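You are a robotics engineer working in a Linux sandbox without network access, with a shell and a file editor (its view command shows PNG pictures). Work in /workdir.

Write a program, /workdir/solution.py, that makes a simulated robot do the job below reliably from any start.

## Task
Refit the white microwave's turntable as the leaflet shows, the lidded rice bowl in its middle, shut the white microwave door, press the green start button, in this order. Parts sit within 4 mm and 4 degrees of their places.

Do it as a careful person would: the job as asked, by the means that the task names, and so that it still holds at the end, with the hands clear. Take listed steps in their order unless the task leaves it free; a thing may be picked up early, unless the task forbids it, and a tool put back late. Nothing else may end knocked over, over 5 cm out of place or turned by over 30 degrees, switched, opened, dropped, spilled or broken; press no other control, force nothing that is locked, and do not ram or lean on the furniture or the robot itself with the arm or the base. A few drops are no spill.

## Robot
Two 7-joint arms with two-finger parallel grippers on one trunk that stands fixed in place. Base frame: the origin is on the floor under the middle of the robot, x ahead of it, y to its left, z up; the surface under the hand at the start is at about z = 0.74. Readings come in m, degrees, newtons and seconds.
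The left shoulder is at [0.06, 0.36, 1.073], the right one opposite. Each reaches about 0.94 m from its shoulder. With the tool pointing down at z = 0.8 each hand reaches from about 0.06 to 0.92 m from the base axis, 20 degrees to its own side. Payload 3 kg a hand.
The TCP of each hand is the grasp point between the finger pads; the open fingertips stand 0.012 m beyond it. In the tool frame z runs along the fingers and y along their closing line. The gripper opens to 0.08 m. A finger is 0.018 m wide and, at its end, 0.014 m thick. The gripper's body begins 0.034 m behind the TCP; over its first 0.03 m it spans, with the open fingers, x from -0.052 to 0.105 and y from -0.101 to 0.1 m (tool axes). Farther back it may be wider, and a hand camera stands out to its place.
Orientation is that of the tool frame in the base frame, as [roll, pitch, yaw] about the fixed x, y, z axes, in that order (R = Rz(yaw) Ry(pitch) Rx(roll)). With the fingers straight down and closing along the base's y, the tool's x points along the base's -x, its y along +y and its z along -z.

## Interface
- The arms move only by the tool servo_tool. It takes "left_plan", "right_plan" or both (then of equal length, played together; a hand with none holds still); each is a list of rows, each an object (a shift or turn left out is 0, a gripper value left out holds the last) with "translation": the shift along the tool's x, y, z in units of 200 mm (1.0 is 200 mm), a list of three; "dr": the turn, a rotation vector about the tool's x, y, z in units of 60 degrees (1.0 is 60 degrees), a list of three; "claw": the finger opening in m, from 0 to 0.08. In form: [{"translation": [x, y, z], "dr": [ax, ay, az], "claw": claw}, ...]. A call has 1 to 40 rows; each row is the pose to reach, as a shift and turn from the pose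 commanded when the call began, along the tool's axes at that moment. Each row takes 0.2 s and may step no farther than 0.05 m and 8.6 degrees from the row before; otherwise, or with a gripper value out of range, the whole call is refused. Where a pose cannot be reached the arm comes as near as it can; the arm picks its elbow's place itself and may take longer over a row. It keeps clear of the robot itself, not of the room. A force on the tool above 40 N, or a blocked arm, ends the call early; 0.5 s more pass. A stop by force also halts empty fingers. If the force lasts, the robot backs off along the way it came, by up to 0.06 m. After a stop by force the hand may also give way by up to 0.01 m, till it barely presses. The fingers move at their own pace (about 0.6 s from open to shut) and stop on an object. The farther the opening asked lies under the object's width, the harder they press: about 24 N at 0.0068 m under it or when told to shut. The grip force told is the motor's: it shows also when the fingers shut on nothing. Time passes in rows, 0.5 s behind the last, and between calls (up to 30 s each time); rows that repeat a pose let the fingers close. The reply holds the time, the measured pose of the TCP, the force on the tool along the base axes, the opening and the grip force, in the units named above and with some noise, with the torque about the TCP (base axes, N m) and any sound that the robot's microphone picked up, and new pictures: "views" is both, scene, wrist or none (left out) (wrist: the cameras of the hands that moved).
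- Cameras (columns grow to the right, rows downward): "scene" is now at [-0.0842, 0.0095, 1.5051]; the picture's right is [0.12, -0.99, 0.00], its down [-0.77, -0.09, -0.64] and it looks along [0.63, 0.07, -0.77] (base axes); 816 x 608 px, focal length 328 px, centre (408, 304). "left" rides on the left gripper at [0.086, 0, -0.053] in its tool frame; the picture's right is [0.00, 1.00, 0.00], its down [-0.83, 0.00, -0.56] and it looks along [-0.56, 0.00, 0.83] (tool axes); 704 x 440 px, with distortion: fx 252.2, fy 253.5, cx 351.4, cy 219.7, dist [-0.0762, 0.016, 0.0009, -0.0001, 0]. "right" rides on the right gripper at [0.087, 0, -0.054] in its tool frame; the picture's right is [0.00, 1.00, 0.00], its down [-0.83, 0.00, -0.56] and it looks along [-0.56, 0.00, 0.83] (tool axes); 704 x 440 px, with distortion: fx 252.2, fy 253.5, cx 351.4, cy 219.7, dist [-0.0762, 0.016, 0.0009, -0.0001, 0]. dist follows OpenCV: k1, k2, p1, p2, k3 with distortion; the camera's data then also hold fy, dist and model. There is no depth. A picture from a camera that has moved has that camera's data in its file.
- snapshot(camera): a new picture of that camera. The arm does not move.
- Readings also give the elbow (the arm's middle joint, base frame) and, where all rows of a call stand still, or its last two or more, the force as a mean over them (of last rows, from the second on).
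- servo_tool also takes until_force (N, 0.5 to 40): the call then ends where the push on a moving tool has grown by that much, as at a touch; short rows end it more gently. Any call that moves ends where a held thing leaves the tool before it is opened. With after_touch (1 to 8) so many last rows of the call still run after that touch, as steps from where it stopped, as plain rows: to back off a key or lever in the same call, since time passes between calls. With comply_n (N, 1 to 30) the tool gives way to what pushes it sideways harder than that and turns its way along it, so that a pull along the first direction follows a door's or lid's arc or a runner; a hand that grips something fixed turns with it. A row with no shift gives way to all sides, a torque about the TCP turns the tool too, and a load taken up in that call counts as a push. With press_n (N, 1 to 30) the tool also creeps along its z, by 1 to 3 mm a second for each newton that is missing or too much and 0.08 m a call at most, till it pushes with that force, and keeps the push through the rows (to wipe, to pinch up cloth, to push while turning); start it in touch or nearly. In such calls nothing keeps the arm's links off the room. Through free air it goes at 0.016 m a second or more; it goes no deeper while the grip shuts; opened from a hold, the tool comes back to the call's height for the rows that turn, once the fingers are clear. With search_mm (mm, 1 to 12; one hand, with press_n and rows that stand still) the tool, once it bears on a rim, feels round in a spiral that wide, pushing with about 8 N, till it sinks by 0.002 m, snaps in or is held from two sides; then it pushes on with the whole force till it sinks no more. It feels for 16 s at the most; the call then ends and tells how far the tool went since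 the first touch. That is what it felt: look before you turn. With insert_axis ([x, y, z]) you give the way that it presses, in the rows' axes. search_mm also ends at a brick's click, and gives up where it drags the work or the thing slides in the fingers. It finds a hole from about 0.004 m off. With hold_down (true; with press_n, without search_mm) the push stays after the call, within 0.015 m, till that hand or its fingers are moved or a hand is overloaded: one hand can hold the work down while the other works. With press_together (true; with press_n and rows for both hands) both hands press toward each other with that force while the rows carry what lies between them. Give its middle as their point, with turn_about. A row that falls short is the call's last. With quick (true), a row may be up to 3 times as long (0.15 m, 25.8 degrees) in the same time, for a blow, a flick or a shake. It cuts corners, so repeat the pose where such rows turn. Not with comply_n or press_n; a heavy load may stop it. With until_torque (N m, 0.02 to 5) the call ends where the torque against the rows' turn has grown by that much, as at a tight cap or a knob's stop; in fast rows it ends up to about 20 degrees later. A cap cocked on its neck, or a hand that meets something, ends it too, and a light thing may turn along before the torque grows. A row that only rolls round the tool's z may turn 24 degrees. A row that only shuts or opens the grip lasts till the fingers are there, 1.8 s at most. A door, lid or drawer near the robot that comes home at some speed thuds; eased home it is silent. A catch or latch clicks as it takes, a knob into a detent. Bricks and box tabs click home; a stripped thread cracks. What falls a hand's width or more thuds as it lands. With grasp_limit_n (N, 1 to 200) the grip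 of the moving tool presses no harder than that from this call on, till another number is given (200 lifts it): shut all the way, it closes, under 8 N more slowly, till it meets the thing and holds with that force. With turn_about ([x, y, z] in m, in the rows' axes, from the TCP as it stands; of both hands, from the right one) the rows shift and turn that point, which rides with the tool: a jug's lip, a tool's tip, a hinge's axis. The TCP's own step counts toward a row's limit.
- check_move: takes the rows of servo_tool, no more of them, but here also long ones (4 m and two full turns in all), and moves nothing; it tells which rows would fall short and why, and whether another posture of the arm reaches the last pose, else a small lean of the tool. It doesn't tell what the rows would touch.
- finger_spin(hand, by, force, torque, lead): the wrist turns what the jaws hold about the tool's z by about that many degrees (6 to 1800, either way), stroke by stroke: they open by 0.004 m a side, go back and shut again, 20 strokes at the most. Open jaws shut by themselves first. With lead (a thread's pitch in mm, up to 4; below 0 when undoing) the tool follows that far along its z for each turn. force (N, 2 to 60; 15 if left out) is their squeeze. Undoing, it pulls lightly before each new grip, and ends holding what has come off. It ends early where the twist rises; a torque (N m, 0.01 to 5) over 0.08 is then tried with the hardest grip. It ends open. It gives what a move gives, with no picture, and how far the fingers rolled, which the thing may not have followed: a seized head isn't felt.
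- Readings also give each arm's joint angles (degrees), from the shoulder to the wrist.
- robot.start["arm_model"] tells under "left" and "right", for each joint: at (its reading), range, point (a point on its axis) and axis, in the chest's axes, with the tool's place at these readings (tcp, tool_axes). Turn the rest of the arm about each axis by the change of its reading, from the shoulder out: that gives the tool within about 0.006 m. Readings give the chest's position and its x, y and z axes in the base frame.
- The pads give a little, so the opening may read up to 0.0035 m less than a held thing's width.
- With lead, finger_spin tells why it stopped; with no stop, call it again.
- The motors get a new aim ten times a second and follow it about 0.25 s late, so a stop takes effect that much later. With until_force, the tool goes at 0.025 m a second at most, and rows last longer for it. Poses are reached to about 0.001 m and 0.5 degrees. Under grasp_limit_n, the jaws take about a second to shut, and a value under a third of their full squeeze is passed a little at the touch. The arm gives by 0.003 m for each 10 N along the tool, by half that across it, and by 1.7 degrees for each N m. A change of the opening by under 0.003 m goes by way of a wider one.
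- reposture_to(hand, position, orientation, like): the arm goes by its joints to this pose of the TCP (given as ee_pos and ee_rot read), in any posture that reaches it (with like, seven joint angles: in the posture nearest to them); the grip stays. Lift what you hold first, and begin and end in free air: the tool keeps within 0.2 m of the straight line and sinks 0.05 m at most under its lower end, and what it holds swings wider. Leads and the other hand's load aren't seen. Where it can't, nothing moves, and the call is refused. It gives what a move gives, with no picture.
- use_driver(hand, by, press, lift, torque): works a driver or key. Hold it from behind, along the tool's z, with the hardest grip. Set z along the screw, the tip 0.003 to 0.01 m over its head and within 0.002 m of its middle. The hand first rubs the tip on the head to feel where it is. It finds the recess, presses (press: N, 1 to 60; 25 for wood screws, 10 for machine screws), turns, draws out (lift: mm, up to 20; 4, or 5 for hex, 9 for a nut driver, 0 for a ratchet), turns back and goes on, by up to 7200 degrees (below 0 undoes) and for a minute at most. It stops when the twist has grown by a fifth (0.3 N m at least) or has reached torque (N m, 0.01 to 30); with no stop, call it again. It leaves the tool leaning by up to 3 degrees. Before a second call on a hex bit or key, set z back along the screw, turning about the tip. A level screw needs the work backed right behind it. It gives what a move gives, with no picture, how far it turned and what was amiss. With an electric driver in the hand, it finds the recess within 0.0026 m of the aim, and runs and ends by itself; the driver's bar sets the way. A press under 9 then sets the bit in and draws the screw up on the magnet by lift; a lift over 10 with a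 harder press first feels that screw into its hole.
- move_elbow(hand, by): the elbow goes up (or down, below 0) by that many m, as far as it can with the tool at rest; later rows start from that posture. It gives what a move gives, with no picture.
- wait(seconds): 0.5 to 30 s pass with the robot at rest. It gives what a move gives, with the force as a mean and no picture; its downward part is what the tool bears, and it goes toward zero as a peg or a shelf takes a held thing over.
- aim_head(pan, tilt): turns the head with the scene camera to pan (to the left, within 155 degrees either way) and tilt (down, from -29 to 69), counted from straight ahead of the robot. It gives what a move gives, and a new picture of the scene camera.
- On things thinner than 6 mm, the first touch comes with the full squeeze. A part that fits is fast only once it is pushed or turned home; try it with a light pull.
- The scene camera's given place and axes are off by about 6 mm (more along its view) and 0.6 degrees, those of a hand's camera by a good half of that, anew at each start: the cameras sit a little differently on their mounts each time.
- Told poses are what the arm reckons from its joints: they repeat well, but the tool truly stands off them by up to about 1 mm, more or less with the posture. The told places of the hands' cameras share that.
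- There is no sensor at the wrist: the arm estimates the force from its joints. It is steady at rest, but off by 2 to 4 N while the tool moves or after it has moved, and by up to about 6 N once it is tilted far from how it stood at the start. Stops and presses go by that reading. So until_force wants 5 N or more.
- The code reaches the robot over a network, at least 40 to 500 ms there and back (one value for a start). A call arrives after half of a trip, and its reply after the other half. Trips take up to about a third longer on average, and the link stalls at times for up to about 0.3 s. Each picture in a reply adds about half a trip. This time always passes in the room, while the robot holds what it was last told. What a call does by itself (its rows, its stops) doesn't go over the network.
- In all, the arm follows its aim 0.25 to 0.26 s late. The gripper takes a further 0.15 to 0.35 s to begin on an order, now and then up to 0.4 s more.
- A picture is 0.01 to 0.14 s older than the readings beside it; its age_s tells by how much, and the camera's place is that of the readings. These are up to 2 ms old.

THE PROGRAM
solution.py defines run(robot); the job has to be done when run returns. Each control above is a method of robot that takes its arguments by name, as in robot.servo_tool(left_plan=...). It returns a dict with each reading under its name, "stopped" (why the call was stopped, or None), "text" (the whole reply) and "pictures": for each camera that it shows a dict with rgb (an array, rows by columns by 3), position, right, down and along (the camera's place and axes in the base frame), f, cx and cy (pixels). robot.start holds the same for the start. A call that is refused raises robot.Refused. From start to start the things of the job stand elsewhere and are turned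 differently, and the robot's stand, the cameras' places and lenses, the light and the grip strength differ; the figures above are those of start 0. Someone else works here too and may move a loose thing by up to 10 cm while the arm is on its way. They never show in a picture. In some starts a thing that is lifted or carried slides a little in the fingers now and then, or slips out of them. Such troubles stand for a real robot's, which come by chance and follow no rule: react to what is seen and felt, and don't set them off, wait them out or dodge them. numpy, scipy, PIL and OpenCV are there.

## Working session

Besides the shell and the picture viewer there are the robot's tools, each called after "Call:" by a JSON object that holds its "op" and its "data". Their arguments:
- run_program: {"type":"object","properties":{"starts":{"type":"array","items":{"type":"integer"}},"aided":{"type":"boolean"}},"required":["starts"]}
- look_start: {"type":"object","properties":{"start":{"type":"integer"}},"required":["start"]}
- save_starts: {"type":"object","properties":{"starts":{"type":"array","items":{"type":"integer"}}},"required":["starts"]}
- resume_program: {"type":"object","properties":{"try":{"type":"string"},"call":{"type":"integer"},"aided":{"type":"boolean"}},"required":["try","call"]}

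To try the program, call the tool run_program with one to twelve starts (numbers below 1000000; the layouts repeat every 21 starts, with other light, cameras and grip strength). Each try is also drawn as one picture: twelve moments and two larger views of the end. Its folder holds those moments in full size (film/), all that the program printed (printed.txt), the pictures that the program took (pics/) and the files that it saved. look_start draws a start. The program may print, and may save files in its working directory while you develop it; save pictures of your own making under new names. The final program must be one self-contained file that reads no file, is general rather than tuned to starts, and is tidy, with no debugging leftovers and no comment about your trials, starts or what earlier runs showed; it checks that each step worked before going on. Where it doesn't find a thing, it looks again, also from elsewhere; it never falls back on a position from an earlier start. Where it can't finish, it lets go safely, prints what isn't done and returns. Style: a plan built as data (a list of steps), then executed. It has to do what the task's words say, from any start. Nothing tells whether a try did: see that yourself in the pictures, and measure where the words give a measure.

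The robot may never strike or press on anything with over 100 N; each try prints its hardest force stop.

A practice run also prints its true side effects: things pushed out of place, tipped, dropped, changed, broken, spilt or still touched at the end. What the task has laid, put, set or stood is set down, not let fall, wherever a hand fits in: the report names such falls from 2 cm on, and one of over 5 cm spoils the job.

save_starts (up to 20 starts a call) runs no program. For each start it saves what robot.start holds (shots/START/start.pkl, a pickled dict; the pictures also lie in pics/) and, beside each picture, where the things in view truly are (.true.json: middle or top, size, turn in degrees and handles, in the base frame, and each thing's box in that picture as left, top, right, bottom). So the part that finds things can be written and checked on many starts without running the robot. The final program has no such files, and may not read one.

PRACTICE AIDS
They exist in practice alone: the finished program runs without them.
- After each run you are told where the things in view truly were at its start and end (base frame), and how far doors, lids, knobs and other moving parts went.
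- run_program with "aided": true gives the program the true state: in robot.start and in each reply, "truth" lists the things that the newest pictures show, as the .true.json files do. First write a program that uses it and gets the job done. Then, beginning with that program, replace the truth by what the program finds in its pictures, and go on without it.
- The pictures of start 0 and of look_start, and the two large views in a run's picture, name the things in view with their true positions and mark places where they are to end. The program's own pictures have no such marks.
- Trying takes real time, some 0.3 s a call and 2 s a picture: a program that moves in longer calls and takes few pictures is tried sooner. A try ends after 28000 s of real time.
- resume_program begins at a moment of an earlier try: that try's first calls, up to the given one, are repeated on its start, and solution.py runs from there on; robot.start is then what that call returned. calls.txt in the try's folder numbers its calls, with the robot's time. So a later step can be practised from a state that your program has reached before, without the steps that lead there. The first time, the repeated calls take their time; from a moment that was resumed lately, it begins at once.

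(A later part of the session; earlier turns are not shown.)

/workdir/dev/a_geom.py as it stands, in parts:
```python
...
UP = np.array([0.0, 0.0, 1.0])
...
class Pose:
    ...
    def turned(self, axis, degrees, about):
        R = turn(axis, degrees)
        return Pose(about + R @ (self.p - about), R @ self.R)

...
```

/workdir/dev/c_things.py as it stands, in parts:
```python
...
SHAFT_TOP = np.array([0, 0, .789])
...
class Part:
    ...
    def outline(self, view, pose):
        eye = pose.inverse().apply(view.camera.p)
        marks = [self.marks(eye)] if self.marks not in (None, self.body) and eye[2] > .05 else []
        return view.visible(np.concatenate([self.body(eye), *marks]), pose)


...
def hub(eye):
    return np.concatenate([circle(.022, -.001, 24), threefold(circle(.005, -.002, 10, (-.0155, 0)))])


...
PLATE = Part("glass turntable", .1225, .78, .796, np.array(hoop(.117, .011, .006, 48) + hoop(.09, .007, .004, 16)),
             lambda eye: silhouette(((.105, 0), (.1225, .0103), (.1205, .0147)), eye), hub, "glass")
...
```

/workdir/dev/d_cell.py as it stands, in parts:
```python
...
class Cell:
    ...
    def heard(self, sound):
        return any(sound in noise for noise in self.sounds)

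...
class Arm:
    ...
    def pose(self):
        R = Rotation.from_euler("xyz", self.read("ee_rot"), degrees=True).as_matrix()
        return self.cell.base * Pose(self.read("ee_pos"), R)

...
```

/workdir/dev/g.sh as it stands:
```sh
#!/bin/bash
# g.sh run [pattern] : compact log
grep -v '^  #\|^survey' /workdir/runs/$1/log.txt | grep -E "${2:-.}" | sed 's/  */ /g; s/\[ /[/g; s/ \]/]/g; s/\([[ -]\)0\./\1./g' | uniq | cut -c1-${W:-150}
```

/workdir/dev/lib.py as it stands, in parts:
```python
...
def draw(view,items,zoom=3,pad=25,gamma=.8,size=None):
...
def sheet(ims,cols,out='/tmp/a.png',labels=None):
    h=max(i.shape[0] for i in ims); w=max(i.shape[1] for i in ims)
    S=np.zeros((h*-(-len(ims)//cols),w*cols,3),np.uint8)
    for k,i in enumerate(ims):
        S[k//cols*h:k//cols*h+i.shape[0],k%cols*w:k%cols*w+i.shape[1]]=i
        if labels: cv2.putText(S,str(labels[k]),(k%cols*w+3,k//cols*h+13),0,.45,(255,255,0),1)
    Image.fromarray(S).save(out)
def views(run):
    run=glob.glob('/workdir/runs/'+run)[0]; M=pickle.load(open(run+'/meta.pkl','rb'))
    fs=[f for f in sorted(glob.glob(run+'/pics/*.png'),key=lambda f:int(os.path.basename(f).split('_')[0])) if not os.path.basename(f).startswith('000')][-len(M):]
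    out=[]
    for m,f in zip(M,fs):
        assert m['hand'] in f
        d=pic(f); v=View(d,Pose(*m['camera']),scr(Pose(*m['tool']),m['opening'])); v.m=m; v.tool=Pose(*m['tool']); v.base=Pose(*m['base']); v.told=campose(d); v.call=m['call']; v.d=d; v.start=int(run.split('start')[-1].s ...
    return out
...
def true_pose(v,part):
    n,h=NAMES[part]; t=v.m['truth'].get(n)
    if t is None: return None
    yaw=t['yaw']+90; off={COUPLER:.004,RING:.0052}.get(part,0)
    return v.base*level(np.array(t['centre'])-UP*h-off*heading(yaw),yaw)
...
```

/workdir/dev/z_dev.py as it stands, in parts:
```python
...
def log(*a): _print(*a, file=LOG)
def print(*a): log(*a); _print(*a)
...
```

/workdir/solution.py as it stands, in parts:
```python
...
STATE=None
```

Call:
{"op": "run_program", "data": {"starts": [1,2,5,12], "aided": true}}

```text
start 1: the program ran to its end; ended at 469 s after 224 calls; force stops 0; side effects: none; picture: runs/038_start1/film.png
truly, at the start (base frame, m): roller ring middle [0.495, 0.232, 0.747], turned -84.0 degrees; small glass turntable middle [0.638, -0.291, 0.784], turned -93.0 degrees; bowl of lemon rice middle [0.442, 0.026, 0.767], turned -90.0 degrees; splatter lid middle [0.544, -0.112, 0.758], turned -93.0 degrees; drive coupler middle [0.533, 0.124, 0.746], turned -86.0 degrees; white microwave door middle [0.402, 0.315, 0.89], turned to 90.0 degrees (shut 0.0, open 90.0); green start button middle [0.566, -0.085, 0.812], slid to -0.0 (shut 0.0, open 0.003); turntable leaflet middle [0.766, 0.098, 1.153], turned -93.0 degrees; white microwave time dial middle [0.559, -0.063, 0.89], turned to 0.0 degrees (shut 0.0, open 300.0); red stop button middle [0.566, -0.041, 0.812], slid to -0.0 (shut 0.0, open 0.003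); drying stand middle [0.638, -0.291, 0.76], turned -93.0 degrees
truly, at the end (base frame, m): drive coupler middle [0.735, 0.159, 0.789], turned -102.0 degrees; white microwave door middle [0.583, 0.159, 0.89], turned to -0.0 degrees (shut 0.0, open 90.0); green start button middle [0.566, -0.085, 0.812], slid to -0.0 (shut 0.0, open 0.003); red stop button middle [0.566, -0.041, 0.812], slid to -0.0 (shut 0.0, open 0.003); white microwave time dial middle [0.559, -0.063, 0.89], turned to 0.0 degrees (shut 0.0, open 300.0); drying stand middle [0.635, -0.289, 0.76], turned -94.0 degrees; turntable drive shaft middle [0.731, 0.16, 0.787], turned to 88.8 degrees (shut 0.0, open 90.0); turntable leaflet middle [0.766, 0.098, 1.153], turned -93.0 degrees
truly, parts that move: white microwave door turns from 0 (shut) to 90 (open) degrees: 90 at the start, -0 to 90 on the way, -0 at the end; green start button slides from 0 (shut) to 3 (open) mm: -0 at the start, -0 to 2.4 on the way, -0 at the end; white microwave time dial turns from 0 (shut) to 300 (open) degrees: 0 at the start, 0 to 0 on the way, 0 at the end; red stop button slides from 0 (shut) to 3 (open) mm: -0 at the start, -0 to -0 on the way, -0 at the end; turntable drive shaft turns from 0 (shut) to 90 (open) degrees: 0 at the start, -3 to 88.8 on the way, 88.8 at the end
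DONE real 810 s

start 2: the program ran to its end; ended at 762 s after 382 calls; force stops 0; side effects: none; picture: runs/038_start2/film.png
truly, at the start (base frame, m): roller ring middle [0.539, 0.183, 0.747], turned -85.0 degrees; small glass turntable middle [0.673, -0.325, 0.784], turned -84.0 degrees; bowl of lemon rice middle [0.492, -0.024, 0.767], turned -90.0 degrees; splatter lid middle [0.553, -0.163, 0.758], turned -84.0 degrees; drive coupler middle [0.559, 0.186, 0.746], turned -98.0 degrees; white microwave door middle [0.452, 0.265, 0.89], turned to 90.0 degrees (shut 0.0, open 90.0); green start button middle [0.616, -0.135, 0.812], slid to -0.0 (shut 0.0, open 0.003); white microwave time dial middle [0.609, -0.113, 0.89], turned to 0.0 degrees (shut 0.0, open 300.0); red stop button middle [0.616, -0.091, 0.812], slid to -0.0 (shut 0.0, open 0.003); turntable leaflet middle [0.792, 0.049, 1.153], turned -91.0 degrees; drying stand middle [0.673, -0.325, 0.76], turned -84.0 degrees
truly, at the end (base frame, m): roller ring middle [0.78, 0.108, 0.789], turned -111.0 degrees; small glass turntable middle [0.781, 0.11, 0.8], turned 3.0 degrees; bowl of lemon rice middle [0.781, 0.112, 0.828], turned -24.0 degrees; splatter lid middle [0.781, 0.111, 0.867], turned -54.0 degrees; drive coupler middle [0.78, 0.113, 0.789], turned 24.0 degrees; white microwave door middle [0.633, 0.109, 0.89], turned to -0.0 degrees (shut 0.0, open 90.0); green start button middle [0.616, -0.135, 0.812], slid to -0.0 (shut 0.0, open 0.003); red stop button middle [0.616, -0.091, 0.812], slid to -0.0 (shut 0.0, open 0.003); white microwave time dial middle [0.609, -0.113, 0.89], turned to 0.0 degrees (shut 0.0, open 300.0); drying stand middle [0.671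, -0.324, 0.76], turned -85.0 degrees; turntable leaflet middle [0.792, 0.049, 1.153], turned -91.0 degrees
truly, parts that move: white microwave door turns from 0 (shut) to 90 (open) degrees: 90 at the start, -0 to 90 on the way, -0 at the end; green start button slides from 0 (shut) to 3 (open) mm: -0 at the start, -0 to 2.5 on the way, -0 at the end; white microwave time dial turns from 0 (shut) to 300 (open) degrees: 0 at the start, 0 to 0 on the way, 0 at the end; red stop button slides from 0 (shut) to 3 (open) mm: -0 at the start, -0 to -0 on the way, -0 at the end; turntable drive shaft turns from 0 (shut) to 90 (open) degrees: 0 at the start, 0 to 0.3 on the way, 0.3 at the end
put the drive coupler on the shaft: the left arm did not get through: stopped in row 4 (left hand): the arm was blocked; the commanded pose is now the measured one
put the drive coupler on the shaft: the left arm did not get through: stopped in row 4 (left hand): the arm was blocked; the commanded pose is now the measured one
put the lid on the bowl: the left arm did not get through: out of reach
put the lid on the bowl: the left arm did not get through: out of reach
DONE real 1587 s

start 5: the program ran to its end; ended at 451 s after 238 calls; force stops 0; side effects: none; picture: runs/038_start5/film.png
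truly, at the start (base frame, m): roller ring middle [0.574, 0.146, 0.747], turned 60.0 degrees; small glass turntable middle [0.637, -0.397, 0.784], turned -98.0 degrees; bowl of lemon rice middle [0.525, -0.058, 0.767], turned -83.0 degrees; splatter lid middle [0.558, -0.211, 0.758], turned -98.0 degrees; drive coupler middle [0.442, -0.212, 0.746], turned -107.0 degrees; white microwave door middle [0.452, 0.215, 0.89], turned to 90.0 degrees (shut 0.0, open 90.0); green start button middle [0.616, -0.185, 0.812], slid to -0.0 (shut 0.0, open 0.003); turntable leaflet middle [0.767, 0.005, 1.153], turned -90.0 degrees; white microwave time dial middle [0.609, -0.163, 0.89], turned to 0.0 degrees (shut 0.0, open 300.0); red stop button middle [0.616, -0.141, 0.812], slid to -0.0 (shut 0.0, open 0.003); drying stand middle [0.637, -0.397, 0.76], turned -98.0 degrees
truly, at the end (base frame, m): roller ring middle [0.777, 0.064, 0.789], turned 29.0 degrees; small glass turntable middle [0.781, 0.06, 0.8], turned 3.0 degrees; bowl of lemon rice middle [0.781, 0.06, 0.828], turned -14.0 degrees; splatter lid middle [0.781, 0.061, 0.867], turned -65.0 degrees; drive coupler middle [0.78, 0.063, 0.789], turned 24.0 degrees; white microwave door middle [0.633, 0.06, 0.89], turned to -0.0 degrees (shut 0.0, open 90.0); green start button middle [0.616, -0.185, 0.812], slid to -0.0 (shut 0.0, open 0.003); red stop button middle [0.616, -0.141, 0.812], slid to -0.0 (shut 0.0, open 0.003); white microwave time dial middle [0.609, -0.163, 0.89], turned to 0.0 degrees (shut 0.0, open 300.0); drying stand middle [0.635, -0.396, 0.76], turned -100.0 degrees; turntable leaflet middle [0.767, 0.005, 1.153], turned -90.0 degrees
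truly, parts that move: white microwave door turns from 0 (shut) to 90 (open) degrees: 90 at the start, -0 to 90 on the way, -0 at the end; green start button slides from 0 (shut) to 3 (open) mm: -0 at the start, -0 to 2.5 on the way, -0 at the end; white microwave time dial turns from 0 (shut) to 300 (open) degrees: 0 at the start, 0 to 0 on the way, 0 at the end; red stop button slides from 0 (shut) to 3 (open) mm: -0 at the start, -0 to -0 on the way, -0 at the end; turntable drive shaft turns from 0 (shut) to 90 (open) degrees: 0 at the start, -0.4 to 0 on the way, -0.4 at the end
stand the rice bowl in its middle: the right arm did not get through: stopped in row 8 (right hand): the held thing left the tool; the commanded pose is now the measured one
DONE real 750 s

start 12: the program ran to its end; ended at 871 s after 432 calls; force stops 1, the hardest at 40 N; side effects: none; picture: runs/038_start12/film.png
truly, at the start (base frame, m): roller ring middle [0.453, 0.176, 0.747], turned -94.0 degrees; small glass turntable middle [0.542, -0.359, 0.784], turned -93.0 degrees; bowl of lemon rice middle [0.401, -0.029, 0.767], turned -85.0 degrees; splatter lid middle [0.449, -0.179, 0.758], turned -93.0 degrees; drive coupler middle [0.509, 0.066, 0.746], turned -100.0 degrees; white microwave door middle [0.352, 0.265, 0.89], turned to 90.0 degrees (shut 0.0, open 90.0); green start button middle [0.516, -0.135, 0.812], slid to -0.0 (shut 0.0, open 0.003); white microwave time dial middle [0.509, -0.113, 0.89], turned to 0.0 degrees (shut 0.0, open 300.0); turntable leaflet middle [0.667, 0.055, 1.153], turned -90.0 degrees; red stop button middle [0.516, -0.091, 0.812], slid to -0.0 (shut 0.0, open 0.003); drying stand middle [0.542, -0.359, 0.76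], turned -93.0 degrees; turntable drive shaft middle [0.681, 0.11, 0.787], turned to 0.0 degrees (shut 0.0, open 90.0)
truly, at the end (base frame, m): roller ring middle [0.682, 0.107, 0.789], turned -101.0 degrees; small glass turntable middle [0.68, 0.108, 0.8], turned -79.0 degrees; bowl of lemon rice middle [0.682, 0.11, 0.828], turned -59.0 degrees; splatter lid middle [0.451, -0.183, 0.758], turned -96.0 degrees; drive coupler middle [0.68, 0.106, 0.789], turned 170.0 degrees; white microwave door middle [0.352, 0.265, 0.89], turned to 90.0 degrees (shut 0.0, open 90.0); green start button middle [0.516, -0.135, 0.812], slid to -0.0 (shut 0.0, open 0.003); white microwave time dial middle [0.509, -0.113, 0.89], turned to 0.0 degrees (shut 0.0, open 300.0); red stop button middle [0.516, -0.091, 0.812], slid to -0.0 (shut 0.0, open 0.003); drying stand middle [0.54, -0.359, 0.76], turned -95.0 degrees; turntable leaflet middle [0.667, 0.055, 1.153], turned -90.0 degrees
truly, parts that move: white microwave door turns from 0 (shut) to 90 (open) degrees: 90 at the start, 90 to 90 on the way, 90 at the end; green start button slides from 0 (shut) to 3 (open) mm: -0 at the start, -0 to -0 on the way, -0 at the end; white microwave time dial turns from 0 (shut) to 300 (open) degrees: 0 at the start, 0 to 0 on the way, 0 at the end; red stop button slides from 0 (shut) to 3 (open) mm: -0 at the start, -0 to -0 on the way, -0 at the end; turntable drive shaft turns from 0 (shut) to 90 (open) degrees: 0 at the start, 0 to 0.4 on the way, 0.4 at the end
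stand the rice bowl in its middle: the right arm did not get through: stopped in row 17 (right hand): the force on the tool passed its limit at 40 N (the readings are from after the stop); the commanded pose is now the measured one
put the lid on the bowl: the left arm did not get through: out of reach
put the lid on the bowl: the left arm did not get through: out of reach
put the lid on the bowl: the left arm did not get through: out of reach
put the lid on the bowl: the left arm did not get through: out of reach
put the lid on the bowl: the left arm did not get through: out of reach
put the lid on the bowl: the left arm did not get through: out of reach
NOT DONE put the lid on the bowl
```

```bash
cd /workdir/dev; ls -la --time-style=+%T ../runs/038_start*/state_0.pkl ../runs/038_start*/log.txt | cut -c30-; for s in 1 2 5 12; do echo "--- $s"; ./g.sh 038_start$s 'STATE 0|^goal|^height|inspect drive'; grep -n "snap" ../runs/038_start$s/log.txt | cut -c1-100; grep -A1 -B1 '^height' ../runs/038_start$s/log.txt | grep '#' | sed 's/q \[[^]]*\]//; s/  */ /g' | cut -c1-330; done; grep -A1 -B1 '^height' ../runs/037_start0/log.txt | grep '#' | sed 's/q \[[^]]*\]//; s/  */ /g' | cut -c1-400
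```

```text
7 21:39:28 ../runs/038_start1/log.txt
8 21:26:37 ../runs/038_start1/state_0.pkl
7 21:58:16 ../runs/038_start12/log.txt
8 21:26:37 ../runs/038_start12/state_0.pkl
3 21:52:26 ../runs/038_start2/log.txt
1 21:26:38 ../runs/038_start2/state_0.pkl
5 21:38:25 ../runs/038_start5/log.txt
9 21:26:35 ../runs/038_start5/state_0.pkl
--- 1
STATE 0 call 12 t 26.6 (array([1.5, .3, .]), np.float64(0.28))
goal [.001 -.001 .782]
height .005232568218570988 False
inspect drive coupler [.0018 . .782] 20 .47 ERR [.6 -.2 -1.] -0 true [.001 . .783] yaw -100 tilt 0
69:  #59 l serv t134 [-0.0102 -0.0045  0.7989] h19 d36 F [ 0.5  0.5 -1.5] o0.0340 g21 q [73, 71, -57
 #58 l serv t132 [-0.0096 -0.0047 0.8054] h19 d36 F [-1. 0.5 -1.1] o0.0340 g21 {'stopped': "stopped in row 10 (left hand): the force on the tool changed by as much as was asked; the commanded pose now lies on the row's line, as far along as the tool got"}
 #59 l serv t134 [-0.0102 -0.0045 0.7989] h19 d36 F [ 0.5 0.5 -1.5] o0.0340 g21 {'stopped': 'stopped in row 8 (left hand): it sank and bears again, or is held from two sides; the commanded pose is now the measured one', 'the left tool went since the first touch': [-0.0002, 0.0, -0.0007], 'heard': 'snap'}
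--- 2
STATE 0 call 15 t 25.3 (array([1.5, -.1, -.1]), np.float64(0.17))
goal [.0014 .0002 .782]
goal [.0012 .0006 .782]
goal [.0012 .0002 .782]
height -8.978031001949383e-05 True
inspect drive coupler [.0021 -.0001 .782] 20 .52 ERR [1.4 .4 -.9] -0 true [.001 -. .783] yaw 20 tilt 0
153:  #130 l serv t256 [-0.0084 -0.0048  0.7997] h21 d42 F [-0.2 -2.   0.1] o0.0338 g36 q [56, 62, -
 #130 l serv t256 [-0.0084 -0.0048 0.7997] h21 d42 F [-0.2 -2. 0.1] o0.0338 g36 {'stopped': "stopped in row 13 (left hand): the force on the tool changed by as much as was asked; the commanded pose now lies on the row's line, as far along as the tool got", 'heard': 'snap'}
 #131 l serv t258 [-0.0086 -0.004 0.7999] h21 d42 F [-0.6 -1.6 -0.1] o0.0397 g0 
--- 5
STATE 0 call 15 t 25.7 (array([1. , -.3, -.1]), np.float64(0.13))
goal [.0006 .0004 .782]
height -.0008567590498460564 True
inspect drive coupler [.0023 -.0004 .782] 19 .52 ERR [2.1 .2 -.9] -0 true [. -.001 .783] yaw 19 tilt 0
43:  #39 l serv t73 [-0.0108 -0.0057  0.799 ] h20 d38 F [ 1.6 -2.  -1.1] o0.0338 g24 q [62, 68, -48,
 #39 l serv t73 [-0.0108 -0.0057 0.799 ] h20 d38 F [ 1.6 -2. -1.1] o0.0338 g24 {'stopped': "stopped in row 12 (left hand): the force on the tool changed by as much as was asked; the commanded pose now lies on the row's line, as far along as the tool got", 'heard': 'snap'}
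 #40 l serv t75 [-0.0108 -0.0058 0.799 ] h21 d38 F [ 2.3 -1.5 -0.6] o0.0398 g0 
--- 12
STATE 0 call 12 t 24.9 (array([.8, 1.8, .1]), np.float64(0.23))
goal [.0004 .0008 .782]
height -.0002489648561798674 False
inspect drive coupler [.002 -.0007 .782] 20 .52 ERR [1.5 -2.4 -1.1] -1 true [.001 .002 .783] yaw -100 tilt 0
60:  #50 r serv t106 [-0.0113 -0.0026  0.7994] h20 d38 F [ 1.2 -4.5 10.4] o0.0338 g25 q [67, 64, -32
 #49 r serv t104 [-0.0112 -0.0024 0.7998] h20 d38 F [ 3.4 -2.6 2.6] o0.0338 g25 
 #50 r serv t106 [-0.0113 -0.0026 0.7994] h20 d38 F [ 1.2 -4.5 10.4] o0.0338 g25 {'heard': 'snap'}
 #62 r serv t132 [-0.0096 -0.0032 0.8053] h21 d40 F [-1.7 0.1 1.7] o0.0338 g24 {'stopped': "stopped in row 9 (right hand): the force on the tool changed by as much as was asked; the commanded pose now lies on the row's line, as far along as the tool got"}
 #63 r serv t135 [-0.01 -0.0031 0.7998] h19 d39 F [-0.9 1.6 2.2] o0.0338 g24 {'stopped': 'stopped in row 8 (right hand): it sank and bears again, or is held from two sides; the commanded pose is now the measured one', 'the right tool went since the first touch': [-0.0004, -0.0001, -0.0008], 'heard': 'snap'}
```

```bash
cd /workdir/dev && cat > s.sh <<'EOF'
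#!/bin/bash
# s.sh run 'step words' [pattern]: one step's log
sed -n "/^== .*$2/,/^STATE/p" /workdir/runs/$1/log.txt | grep -v '^survey' | grep -E "${3:-^[^ ]|^   }" | sed 's/q \[[^]]*\]//; s/  */ /g; s/\[ /[/g; s/ \]/]/g; s/\([[ -]\)0\./\1./g; s/; the commanded pose[^"'"'"']*//' | awk '/^ ring \[.*coupler/{print prev, $0; prev=""; next}{if(prev)print prev; prev=$0}END{print prev}' | uniq | cut -c1-${W:-165}
EOF
chmod +x s.sh; for s in 1 2 5 12; do ./s.sh 038_start$s turntable | grep -v '^==\|^STATE'| sed 's/^load \[[^]]*\]//'; echo; done
```

```text
trip right h-20 d-5 w .008 drag [. .] to [. . .796] 20 cost 2.6 0s
confirm [.002 .0019 .] .48 ERR [1.1 .9 -.] 1 true [-.089 -.451 .78] yaw -3 tilt 0
 tilt 9.6 .41 ERR [2.1 1.8 1.4] 0 true [-.074 -.456 .895] yaw -3 tilt 10
 tilt 8.0 .49 ERR [.8 .3 .3] 2 true [-.016 .001 .806] yaw 20 tilt 8  ring [3.6 -1.9] coupler -100 F [-3.5 -.9 3.3]
 tilt 7.3 .52 ERR [1.4 6.2 .7] 4 true [.004 . .806] yaw 20 tilt 7  ring [2.6 -1.9] coupler -100 F [-2.1 -.8 2.1]
 tilt 7.1 .51 ERR [1. .3 .6] 5 true [-. -.006 .806] yaw 20 tilt 7  ring [-1.3 -3.7] coupler -100 F [-3. -1.5 1.9]
 tilt 1.9 .6 ERR [.8 .9 .2] -0 true [-.001 -.006 .802] yaw 20 tilt 2  ring [-3.3 -1.6] coupler -100 F [-4.1 -2.1 9.3]
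 tilt 1.4 .6 ERR [1.3 1.8 .3] 2 true [-.001 -.006 .802] yaw 18 tilt 1  ring [-3.3 -1.6] coupler -103 F [-5.7 -2.4 8.4]
 tilt 2.8 .53 ERR [.2 .8 .4] 1 true [.004 . .798] yaw 20 tilt 3  ring [-3.3 -1.6] coupler -103 F [-6. -2.9 6.9]
 tilt 2.6 .55 ERR [1.5 1.4 .2] -0 true [.002 . .798] yaw 20 tilt 3  ring [-3.3 -.6] coupler -103 F [1.9 -.6 4.9]
inspect glass turntable [.0016 -.0002 .796] 21 .47 ERR [.1 .5 -.] 1 true [.001 -.001 .796] yaw 20 tilt 0
 free [.0013 -.0003 .7953] tilt 1.1 .50 ERR [-.1 .4 -.8] 1 true [.001 -.001 .796] yaw 20 tilt 0
 ring [-.0031 -.0008 .782] .37 ERR [.1 -.3 -.] -0 true [-.003 -.001 .782] yaw -25 tilt 0

trip right h-12 d-5 w .008 drag [. .] to [. . .796] 20 cost 2.6 0s
confirm [.0027 -.0002 .] .54 ERR [2.1 .4 .1] -0 true [-.105 -.435 .78] yaw 6 tilt 0
 tilt .4 .6 ERR [-.9 -1.4 2.8] -2 true [-.087 -.439 .91] yaw 6 tilt 0
 tilt 8.0 .68 ERR [2. 1.3 1.7] -0 true [-.018 .001 .806] yaw 20 tilt 8  ring [3.6 -2.3] coupler 20 F [-.8 . -1.4]
 tilt 7.0 .7 ERR [1.6 1.8 1.6] -2 true [.004 -.002 .806] yaw 20 tilt 7  ring [3.6 -2.3] coupler 20 F [-.8 1.8 -3.9]
 tilt 7.0 .69 ERR [1.8 1.9 1.4] -0 true [-.002 -.002 .806] yaw 20 tilt 7  ring [-2.4 -1.3] coupler 20 F [1.2 .7 -4.3]
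 tilt 2.7 .72 ERR [1.1 .7 1.5] 3 true [-.002 -. .799] yaw 21 tilt 3  ring [-4.4 -.3] coupler 20 F [-2.2 -1.2 2.7]
 tilt 2.7 .71 ERR [1.1 .8 1.6] 3 true [-.002 -. .799] yaw 21 tilt 3  ring [-4.4 -.3] coupler 20 F [-2.5 .5 4.5]
inspect glass turntable [-.0023 -.0012 .796] 21 .51 ERR [.2 -.1 .1] -1 true [-.003 -.001 .796] yaw 21 tilt 0
 free [-.0026 -.0014 .7947] tilt 1.6 .53 ERR [. -.4 -1.2] -2 true [-.003 -.001 .796] yaw 21 tilt 0
 ring [-.0037 -.0004 .782] .48 ERR [.7 -.2 .1] 0 true [-.004 -. .782] yaw -21 tilt 0

trip right h-21 d-5 w .008 drag [. .] to [. . .796] 16 cost .8 0s
confirm [.0042 .002 .] .58 ERR [4.1 1.6 .1] 2 true [-.142 -.458 .78] yaw -8 tilt 0
 tilt 1.6 .64 ERR [7.1 6.1 5.4] 2 true [-.125 -.465 .904] yaw -8 tilt 4
 tilt 8.5 .78 ERR [2.5 2.4 1.6] 3 true [-.021 -. .806] yaw 16 tilt 9  ring [5.5 -1.9] coupler 19 F [-5.2 -.3 1.2]
 tilt 7.2 .74 ERR [2.5 2.1 1.3] 0 true [.003 -.002 .808] yaw 16 tilt 7  ring [5.5 -.9] coupler 19 F [-3.6 -.2 -.9]
 tilt 7.4 .76 ERR [2.2 2.1 .9] -0 true [-.001 -.002 .809] yaw 16 tilt 8  ring [1.5 -.9] coupler 19 F [-1. -1. -2.4]
 tilt 2.9 .74 ERR [1. 1.7 1.8] -0 true [-.001 -.002 .8] yaw 16 tilt 3  ring [-.5 -.9] coupler 19 F [-4. -1.8 7.2]
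 tilt 2.9 .72 ERR [1. 1.8 1.8] -4 true [-.001 -.002 .8] yaw 16 tilt 3  ring [-.5 -.9] coupler 19 F [-5.2 -4.5 8.]
inspect glass turntable [.0012 -.002 .796] 16 .58 ERR [.2 .4 .1] -0 true [.001 -.002 .796] yaw 16 tilt 0
 free [.0008 -.0017 .7973] tilt 1.5 .60 ERR [-.2 .8 1.4] -0 true [.001 -.002 .796] yaw 16 tilt 0
 ring [-.0018 . .782] .50 ERR [-1.3 .9 .1] -0 true [-. -.001 .782] yaw 119 tilt 0

trip right h-17 d-5 w .008 drag [. .] to [. . .796] 12 cost 4.4 0s
confirm [.0005 .0041 .] .64 ERR [1. -. -.1] -1 true [-.136 -.468 .78] yaw -3 tilt 0
 tilt 2.3 .63 ERR [-.5 -2.1 1.1] 0 true [-.117 -.476 .907] yaw -5 tilt 3
 tilt 8.1 .67 ERR [2.1 1. -.6] -4 true [-.016 -.001 .807] yaw 11 tilt 8  ring [3.7 -2.2] coupler -100 F [1.1 -2.3 -1.1]
 tilt 7.5 .66 ERR [1.7 1.1 -.9] -2 true [.003 -.002 .808] yaw 11 tilt 7  ring [2.7 -2.2] coupler -100 F [1.4 -1.2 -3.]
 tilt 7.1 .64 ERR [1.9 1.2 -.5] -0 true [-.001 -.001 .807] yaw 11 tilt 7  ring [-2.3 -1.2] coupler -100 F [3.1 -2. -1.9]
 tilt 2.5 .72 ERR [.8 1.1 -.2] 1 true [-. -.001 .799] yaw 11 tilt 2  ring [-3.3 -.2] coupler -100 F [2.4 -3.2 4.8]
 tilt 2.5 .71 ERR [.9 1.1 -.2] 2 true [-. -.001 .799] yaw 11 tilt 2  ring [-3.3 -.2] coupler -100 F [2.3 -3.4 4.6]
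inspect glass turntable [.0021 -.0017 .796] 12 .56 ERR [2.3 -1.5 -.1] 1 true [-. -. .796] yaw 11 tilt 0
 free [.0002 -.0025 .7955] tilt 1.0 .58 ERR [.5 -2.3 -.6] 0 true [-. -. .796] yaw 11 tilt 0
 ring [-.0023 -.0027 .782] .51 ERR [1. -2.5 -.1] -0 true [-.003 -. .782] yaw -11 tilt 0
```

```bash
cd /workdir/dev && python3 - <<'EOF'
from lib import *
ims=[]
for r,k in (('038_start1',2),('038_start5',2)):
    v=[v for v in views(r) if v.m['load']=='glass turntable'][k]
    T=true_pose(v,PLATE); t=v.m['truth']['small glass turntable']; T=T.turned((0,1,0),t['tilt'],T.p+UP*.004); print(t)
    ims.append(draw(v,[(PLATE.outline(v,T),T),(hub(0),T)],zoom=1.7,pad=5000)[:,200:1000])
sheet(ims,2)
EOF
```

```text
{'name': 'small glass turntable', 'centre': [0.734, 0.16, 0.81], 'size': [0.245, 0.245, 0.022], 'yaw': -70.0, 'tilt': 7, 'foot_top_z': [0.781, 0.84], 'call': 123}
{'name': 'small glass turntable', 'centre': [0.783, 0.058, 0.812], 'size': [0.245, 0.245, 0.022], 'yaw': -74.0, 'tilt': 7, 'foot_top_z': [0.782, 0.842], 'call': 107}
```

View /tmp/a.png

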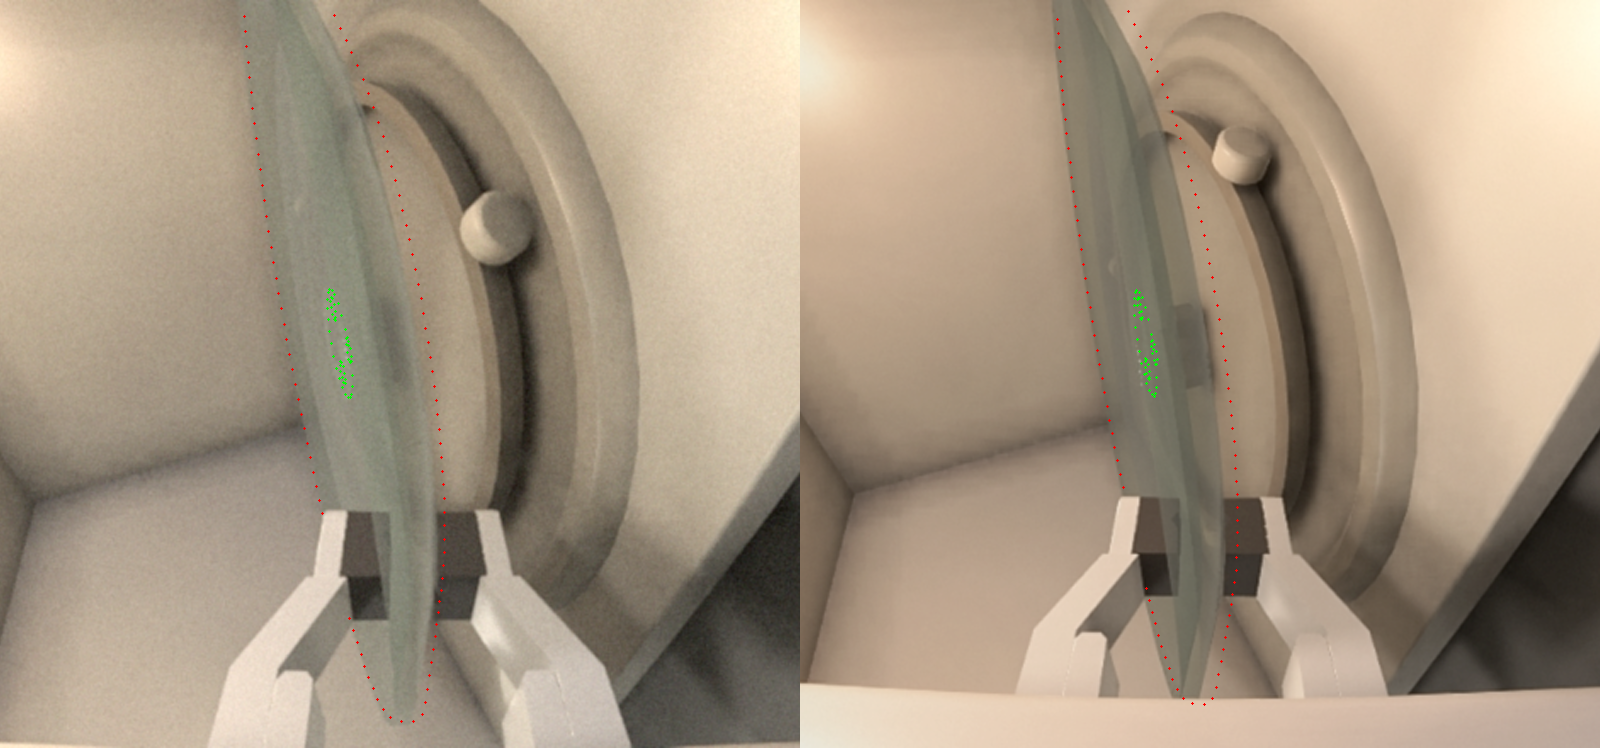

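```bash
cd /workdir/dev
grep -B7 -A3 -m1 'was blocked' ../runs/038_start2/log.txt | sed 's/  */ /g' | cut -c1-170; echo; ./s.sh 038_start2 lid . | head -24; echo;  ./s.sh 038_start5 bowl . | head -34
```

```text
 #55 l serv t106 [-0.3502 -0.2021 0.7572] h20 d40 F [ 0.2 -2.7 -0.9] o0.0335 g36 q [110, 59, -50, 119, -25, 22, -61] 
 #56 l serv t109 [-0.3504 -0.2016 0.8195] h20 d40 F [-0.4 -2.6 -1. ] o0.0335 g36 q [114, 51, -54, 123, -26, 26, -65] 
load [0.0007 0.0006 0.001 ] tilt 3.3 0.41 ERR [ 0.3 -0. 0.4] 0 true [-0.341 -0.197 0.803] yaw 19 tilt 1
 #58 l serv t113 [-0.2065 -0.0046 0.8192] h22 d43 F [ 0.7 -1.8 -0.7] o0.0335 g36 q [93, 54, -63, 133, -38, -3, -70] 
 #59 l serv t115 [-0.0478 -0.0043 0.816 ] h23 d43 F [-0.6 -2.2 -0.2] o0.0335 g36 q [63, 58, -47, 104, -34, 6, -84] 
load [-0.0009 -0.0001 -0.0016] tilt 2.8 0.58 ERR [ 0.2 -0.3 -1.2] 0 true [-0.039 0. 0.799] yaw 20 tilt 4
goal [0.0014 0.0002 0.782 ]
 #61 l serv t117 [-0.0074 -0.0033 0.8152] h22 d43 F [-1.3 -1.4 -1.9] o0.0335 g36 q [56, 59, -42, 95, -34, 9, -89] {'stopped': 'stopped in row 4 (left hand): the arm was b
 #62 l serv t125 [-0.3503 -0.2027 0.7579] h21 d40 F [ 0.8 -2.3 -0.9] o0.0335 g36 q [109, 58, -49, 119, -26, 23, -60] 
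 #63 l serv t127 [-0.3503 -0.2027 0.7579] h21 d40 F [ 0.8 -2.3 -1.1] o0.0475 g0 q [109, 58, -49, 119, -26, 23, -60] 
 #64 l serv t129 [-0.3774 -0.2095 0.7992] h20 d40 F [ 0.1 -1.3 -1. ] o0.0475 g0 q [115, 52, -52, 123, -26, 26, -62] 

== put the lid on the bowl
 #231 r serv t452 [-.1699 -.0402 .8717] h0 d20 F [-1.5 .8 -4.5] o0.0794 g0 
 #232 r repo t454 [-.2183 -.116 .9715] h-7 d31 F [.4 1.6 -2.2] o0.0794 g0 off 3 
 #233 r repo t456 [-.3305 -.17 1.0004] h0 d50 F [1.4 .1 -2.4] o0.0794 g0 off 1 
 #234 r serv t457 [-.3293 -.17 .9993] h0 d50 F [-.9 1.7 -2.3] o0.0794 g0 
trip left h45 d47 w .021 drag [-.02 .] to [-.002 -. .849] -40 cost 5.9 1s
 #236 r serv t460 [-.3294 -.17 .9994] h0 d50 F [-.2 2.1 -2.2] o0.0794 g0 
 #237 r repo t462 [-.261 -.3458 1.1162] h-35 d58 F [-1.2 .3 -2.] o0.0794 g0 off 3 
 #238 r repo t465 [-.3368 -.4759 1.2225] h-61 d74 F [. 1.6 -1.6] o0.0794 g0 off 0 
 #239 r repo t467 [-.4696 -.4709 1.3115] h-90 d90 F [1.7 -.2 .6] o0.0794 g0 off 0 
 #240 l serv t469 [-.4718 .2485 1.3116] h-180 d90 F [-1.4 -.3 .5] o0.0397 g0 
 #241 l repo t471 [-.276 .083 1.3168] h-69 d80 F [-.4 .5 -.3] o0.0397 g0 off 2 
 #242 l repo t474 [-.2478 -.2412 1.2503] h-36 d73 F [. -.8 -.1] o0.0397 g0 off 3 
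 #243 l repo t476 [-.2392 -.2984 1.0257] h34 d69 F [.4 .4 -.9] o0.0397 g0 off 0 
 #244 l repo t477 [-.2501 -.2946 .8373] h45 d47 F [-.4 -2.6 -.6] o0.0397 g0 off 1 
 #245 l serv t478 [-.2509 -.2937 .8375] h45 d47 F [-.1 -1.8 -.5] o0.0397 g0 
confirm [.0007 -.0024 .] .8 ERR [-1.5 -.8 .1] -6 true [-.226 -.274 .74] yaw 6 tilt 0
 #247 l serv t480 [-.2508 -.2938 .8376] h45 d47 F [-.3 -1.9 -.6] o0.0348 g0 
 #248 l serv t482 [-.2371 -.2849 .8019] h46 d47 F [-.7 -2.7 -.4] o0.0348 g0 
confirm [.0001 .0001 .] .72 ERR [-1.4 -.7 .1] -6 true [-.226 -.274 .74] yaw 6 tilt 0
 #250 l serv t485 [-.2285 -.2763 .7773] h45 d47 F [-.2 -.9 .4] o0.0348 g0 
 #251 l serv t487 [-.2286 -.2761 .7771] h45 d47 F [.1 -1.1 .5] o0.0208 g36 
 #252 l serv t488 [-.2484 -.2755 .795] h45 d47 F [. -2.4 -2.] o0.0208 g36 
load [-. -.0002 -.0007] tilt 1.5 .64 ERR [-.9 -.8 -.7] -4 true [-.246 -.273 .758] yaw 6 tilt 0

== stand the rice bowl in its middle
 #123 r serv t238 [-.1697 -.041 .8819] h-0 d20 F [-1.7 -1.2 -.3] o0.0796 g0 
 #124 r repo t239 [-.2525 -.1273 .9324] h-9 d39 F [-4.6 -.7 -2.] o0.0796 g0 off 0 
 #125 r repo t241 [-.3304 -.17 1.0003] h-0 d50 F [-.2 -.8 -.8] o0.0796 g0 off 2 
 #126 r serv t242 [-.3302 -.17 1.0001] h-0 d50 F [-.3 -.9 -.8] o0.0796 g0 
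trip right h-19 d30 w .005 drag [. .] to [.001 -.001 .801] 0 cost 2.4 1s
 #128 r serv t246 [-.3302 -.17 1.0001] h-0 d50 F [-.2 -1. -.6] o0.0796 g0 
 #129 r repo t248 [-.3136 -.2509 .889] h-38 d37 F [-3.9 -.7 1.4] o0.0796 g0 off 2 
 #130 r repo t249 [-.2838 -.2554 .8838] h-39 d16 F [-3.6 -3.3 .5] o0.0796 g0 off 2 
 #131 r repo t251 [-.3623 -.154 .8293] h-24 d17 F [-2.4 -4.3 .9] o0.0796 g0 off 4 
 #132 r serv t252 [-.3227 -.1548 .8082] h-25 d17 F [-3.5 -1.7 1.2] o0.0796 g0 
confirm [.0017 .0005 .] .67 ERR [.2 1. .6] -7 true [-.255 -.119 .739] yaw 7 tilt 0
 #134 r serv t254 [-.3227 -.1548 .8083] h-24 d17 F [-3.4 -1.3 .4] o0.0191 g0 
 #135 r serv t256 [-.2823 -.167 .809] h-24 d17 F [-4.2 -3. 2.] o0.0191 g0 
confirm [.0001 . .] .69 ERR [.3 1. .6] -7 true [-.255 -.119 .739] yaw 7 tilt 0
 #137 r serv t258 [-.2827 -.1662 .7896] h-19 d30 F [-3. -1.3 .8] o0.0191 g0 
 #138 r serv t260 [-.2825 -.1663 .7891] h-19 d31 F [-3.6 -.7 .8] o0.0050 g24 
 #139 r serv t262 [-.2828 -.1672 .8653] h-19 d31 F [-4.9 -1.2 .1] o0.0000 g18 {'stopped': 'stopped in row 8 (right hand): the held thing left the tool'}
 #140 r serv t264 [-.2828 -.1672 .8652] h-19 d31 F [-4.8 -1.3 -.2] o0.0190 g0 
stand the rice bowl in its middle: the right arm did not get through: stopped in row 8 (right hand): the held thing left the tool
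 #141 r serv t266 [-.3296 -.1703 1.0004] h-0 d50 F [-2.9 -1.9 -.6] o0.0190 g0 
 #142 r serv t269 [-.3295 -.1703 1.0004] h-0 d50 F [-3.3 -1.3 .] o0.0800 g0 
trip right h-19 d30 w .005 drag [. .] to [.001 -.001 .801] 0 cost 2.4 1s
 #144 r serv t273 [-.3295 -.1702 1.0004] h-0 d50 F [-3.3 -.7 .] o0.0800 g0 
 #145 r repo t275 [-.3844 -.0574 1.0347] h-5 d22 F [-3.3 -3.8 .2] o0.0800 g0 off 2 
 #146 r repo t277 [-.3556 -.1631 .8288] h-24 d17 F [-3.3 . -.1] o0.0800 g0 off 4 
 #147 r serv t278 [-.3162 -.1631 .8096] h-25 d17 F [-4.3 -2.1 .1] o0.0800 g0 
confirm [.0015 .0007 .] .71 ERR [.2 .4 .6] -0 true [-.249 -.127 .739] yaw 0 tilt 0
 #149 r serv t280 [-.3162 -.1634 .8095] h-25 d17 F [-5.3 -1.6 .2] o0.0189 g0 
 #150 r serv t282 [-.2766 -.1758 .8088] h-24 d17 F [-3.4 .2 -1.] o0.0189 g0 
confirm [-.0001 .0002 .] .69 ERR [.1 .5 .6] -0 true [-.249 -.127 .739] yaw 0 tilt 0
 #152 r serv t284 [-.2773 -.1755 .7889] h-19 d30 F [-2.1 -2.9 .5] o0.0189 g0 
 #153 r serv t286 [-.2772 -.1751 .7887] h-19 d30 F [-1.8 -.8 .4] o0.0044 g24 
 #154 r serv t288 [-.2776 -.1759 .8649] h-19 d30 F [-3.7 -2.9 -2.9] o0.0044 g23 
```

```bash
cd /workdir/dev && ./s.sh 038_start12 bowl . | head -22;  ./s.sh 038_start12 bowl | tail -9; grep -B3 -m1 'out of reach' ../runs/038_start12/log.txt | sed 's/  */ /g' | cut -c1-300;  grep -B3 -m1 'out of reach' ../runs/038_start2/log.txt | sed 's/  */ /g' | cut -c1-300
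```

```text
== stand the rice bowl in its middle
 #130 r serv t257 [-.3291 -.1705 1.0005] h0 d50 F [1.5 -.8 -.2] o0.0799 g0 
trip right h-19 d30 w .005 drag [. .] to [.001 -.001 .801] 0 cost 2.7 1s
 #132 r serv t262 [-.329 -.1706 1.0005] h0 d50 F [1. -.7 -.7] o0.0799 g0 
 #133 r repo t263 [-.3378 -.1472 1.0134] h-9 d35 F [2.2 -2.9 -.3] o0.0799 g0 off 1 
 #134 r repo t265 [-.3534 -.1423 .9514] h-17 d23 F [3.1 -1. -.7] o0.0799 g0 off 1 
 #135 r repo t267 [-.3863 -.1812 .8287] h-24 d17 F [2.6 -1.3 -.5] o0.0799 g0 off 2 
 #136 r serv t268 [-.3467 -.1812 .8093] h-24 d17 F [1.9 -1.9 -1.5] o0.0799 g0 
confirm [.0005 .0012 .] .74 ERR [.6 -1.5 .4] -7 true [-.281 -.142 .74] yaw 7 tilt 0
 #138 r serv t271 [-.3468 -.1811 .8093] h-24 d17 F [2.1 -2.4 -1.5] o0.0189 g0 
 #139 r serv t272 [-.3079 -.1927 .8091] h-24 d17 F [1.3 -1.9 -1.3] o0.0189 g0 
confirm [-.0005 -.0001 .] .73 ERR [.1 -1.6 .4] -7 true [-.281 -.142 .74] yaw 7 tilt 0
 #141 r serv t274 [-.3089 -.1926 .7893] h-19 d31 F [1.7 -2.4 -.9] o0.0189 g0 
 #142 r serv t276 [-.3084 -.1929 .7889] h-19 d31 F [2.6 -1.3 -.8] o0.0049 g25 
 #143 r serv t278 [-.3098 -.1938 .8643] h-19 d31 F [2.5 -1.9 -4.1] o0.0049 g25 
load [.0061 .002 .0029] tilt 5.4 .71 ERR [1.2 -.6 -1.4] -5 true [-.279 -.144 .82] yaw 4 tilt 5
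 #145 r serv t282 [-.1196 -.0471 .8697] h-21 d32 F [1.8 -1.7 -4.5] o0.0049 g25 {'stopped': 'stopped in row 17 (right hand): the force on the tool passed its limit at
 #146 r serv t288 [-.3084 -.1922 .7889] h-19 d31 F [1.9 -2.6 -2.6] o0.0049 g25 
 #147 r serv t290 [-.309 -.1923 .7892] h-19 d31 F [2.1 -1.6 -1.5] o0.0189 g0 
 #148 r serv t292 [-.347 -.1806 .8085] h-24 d17 F [3.7 -3. -1.4] o0.0189 g0 
stand the rice bowl in its middle: the right arm did not get through: stopped in row 17 (right hand): the force on the tool passed its limit at 40 N (the readings ar
 #149 r serv t294 [-.3868 -.1815 .8286] h-24 d17 F [3.8 -1.7 -1.1] o0.0189 g0 
put the lid on the bowl: the left arm did not get through: out of reach
trip left h45 d47 w .021 drag [-.02 .] to [.003 -.001 .849] -40 cost 7.2 1s
confirm [.0006 .0018 .] .85 ERR [.3 -.7 -.1] 6 true [-.228 -.291 .74] yaw -6 tilt 0
confirm [-.0001 .0001 .] .75 ERR [.1 -.6 -.1] 7 true [-.228 -.291 .74] yaw -6 tilt 0
load [-.0002 -.0001 -.0003] tilt 1.3 .69 ERR [-.4 -.4 .1] 8 true [-.247 -.291 .758] yaw -6 tilt 0
load [.0017 -.0001 .0003] tilt .6 .72 ERR [.8 -. -.1] 11 true [-.176 -.003 .977] yaw -48 tilt 1
load [-.0029 -.0003 -.0001] tilt 1.2 .65 ERR [-1.7 -.4 .4] 11 true [-.178 . .957] yaw -52 tilt 0
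put the lid on the bowl: the left arm did not get through: out of reach
NOT DONE put the lid on the bowl
 #220 l serv t432 [-0.2313 -0.2903 0.7779] h45 d47 F [-0.3 0.9 -2.7] o0.0211 g24 q [-76, -72, 126, 84, 14, 59, 106] 
 #221 l serv t434 [-0.2316 -0.2904 0.778 ] h46 d47 F [-0.6 1.4 -3.6] o0.0351 g0 q [-77, -72, 127, 84, 14, 60, 106] 
 #222 l serv t437 [-0.2526 -0.3127 0.837 ] h45 d47 F [-0.3 2.6 -4.1] o0.0351 g0 q [-73, -68, 123, 84, 13, 65, 105] 
put the lid on the bowl: the left arm did not get through: out of reach
 #261 l serv t517 [-0.229 -0.2765 0.7818] h44 d47 F [-1.4 -0.4 11.3] o0.0208 g33 q [89, 74, -50, 74, 9, 57, 102] 
 #262 l serv t520 [-0.2291 -0.2765 0.7818] h44 d47 F [-0.6 -1.9 -0.3] o0.0356 g0 q [89, 74, -50, 74, 9, 57, 102] 
 #263 l serv t522 [-0.2496 -0.2935 0.831 ] h45 d47 F [-0.6 -1.7 -1.5] o0.0356 g0 q [92, 70, -52, 74, 8, 63, 102] 
put the lid on the bowl: the left arm did not get through: out of reach
```

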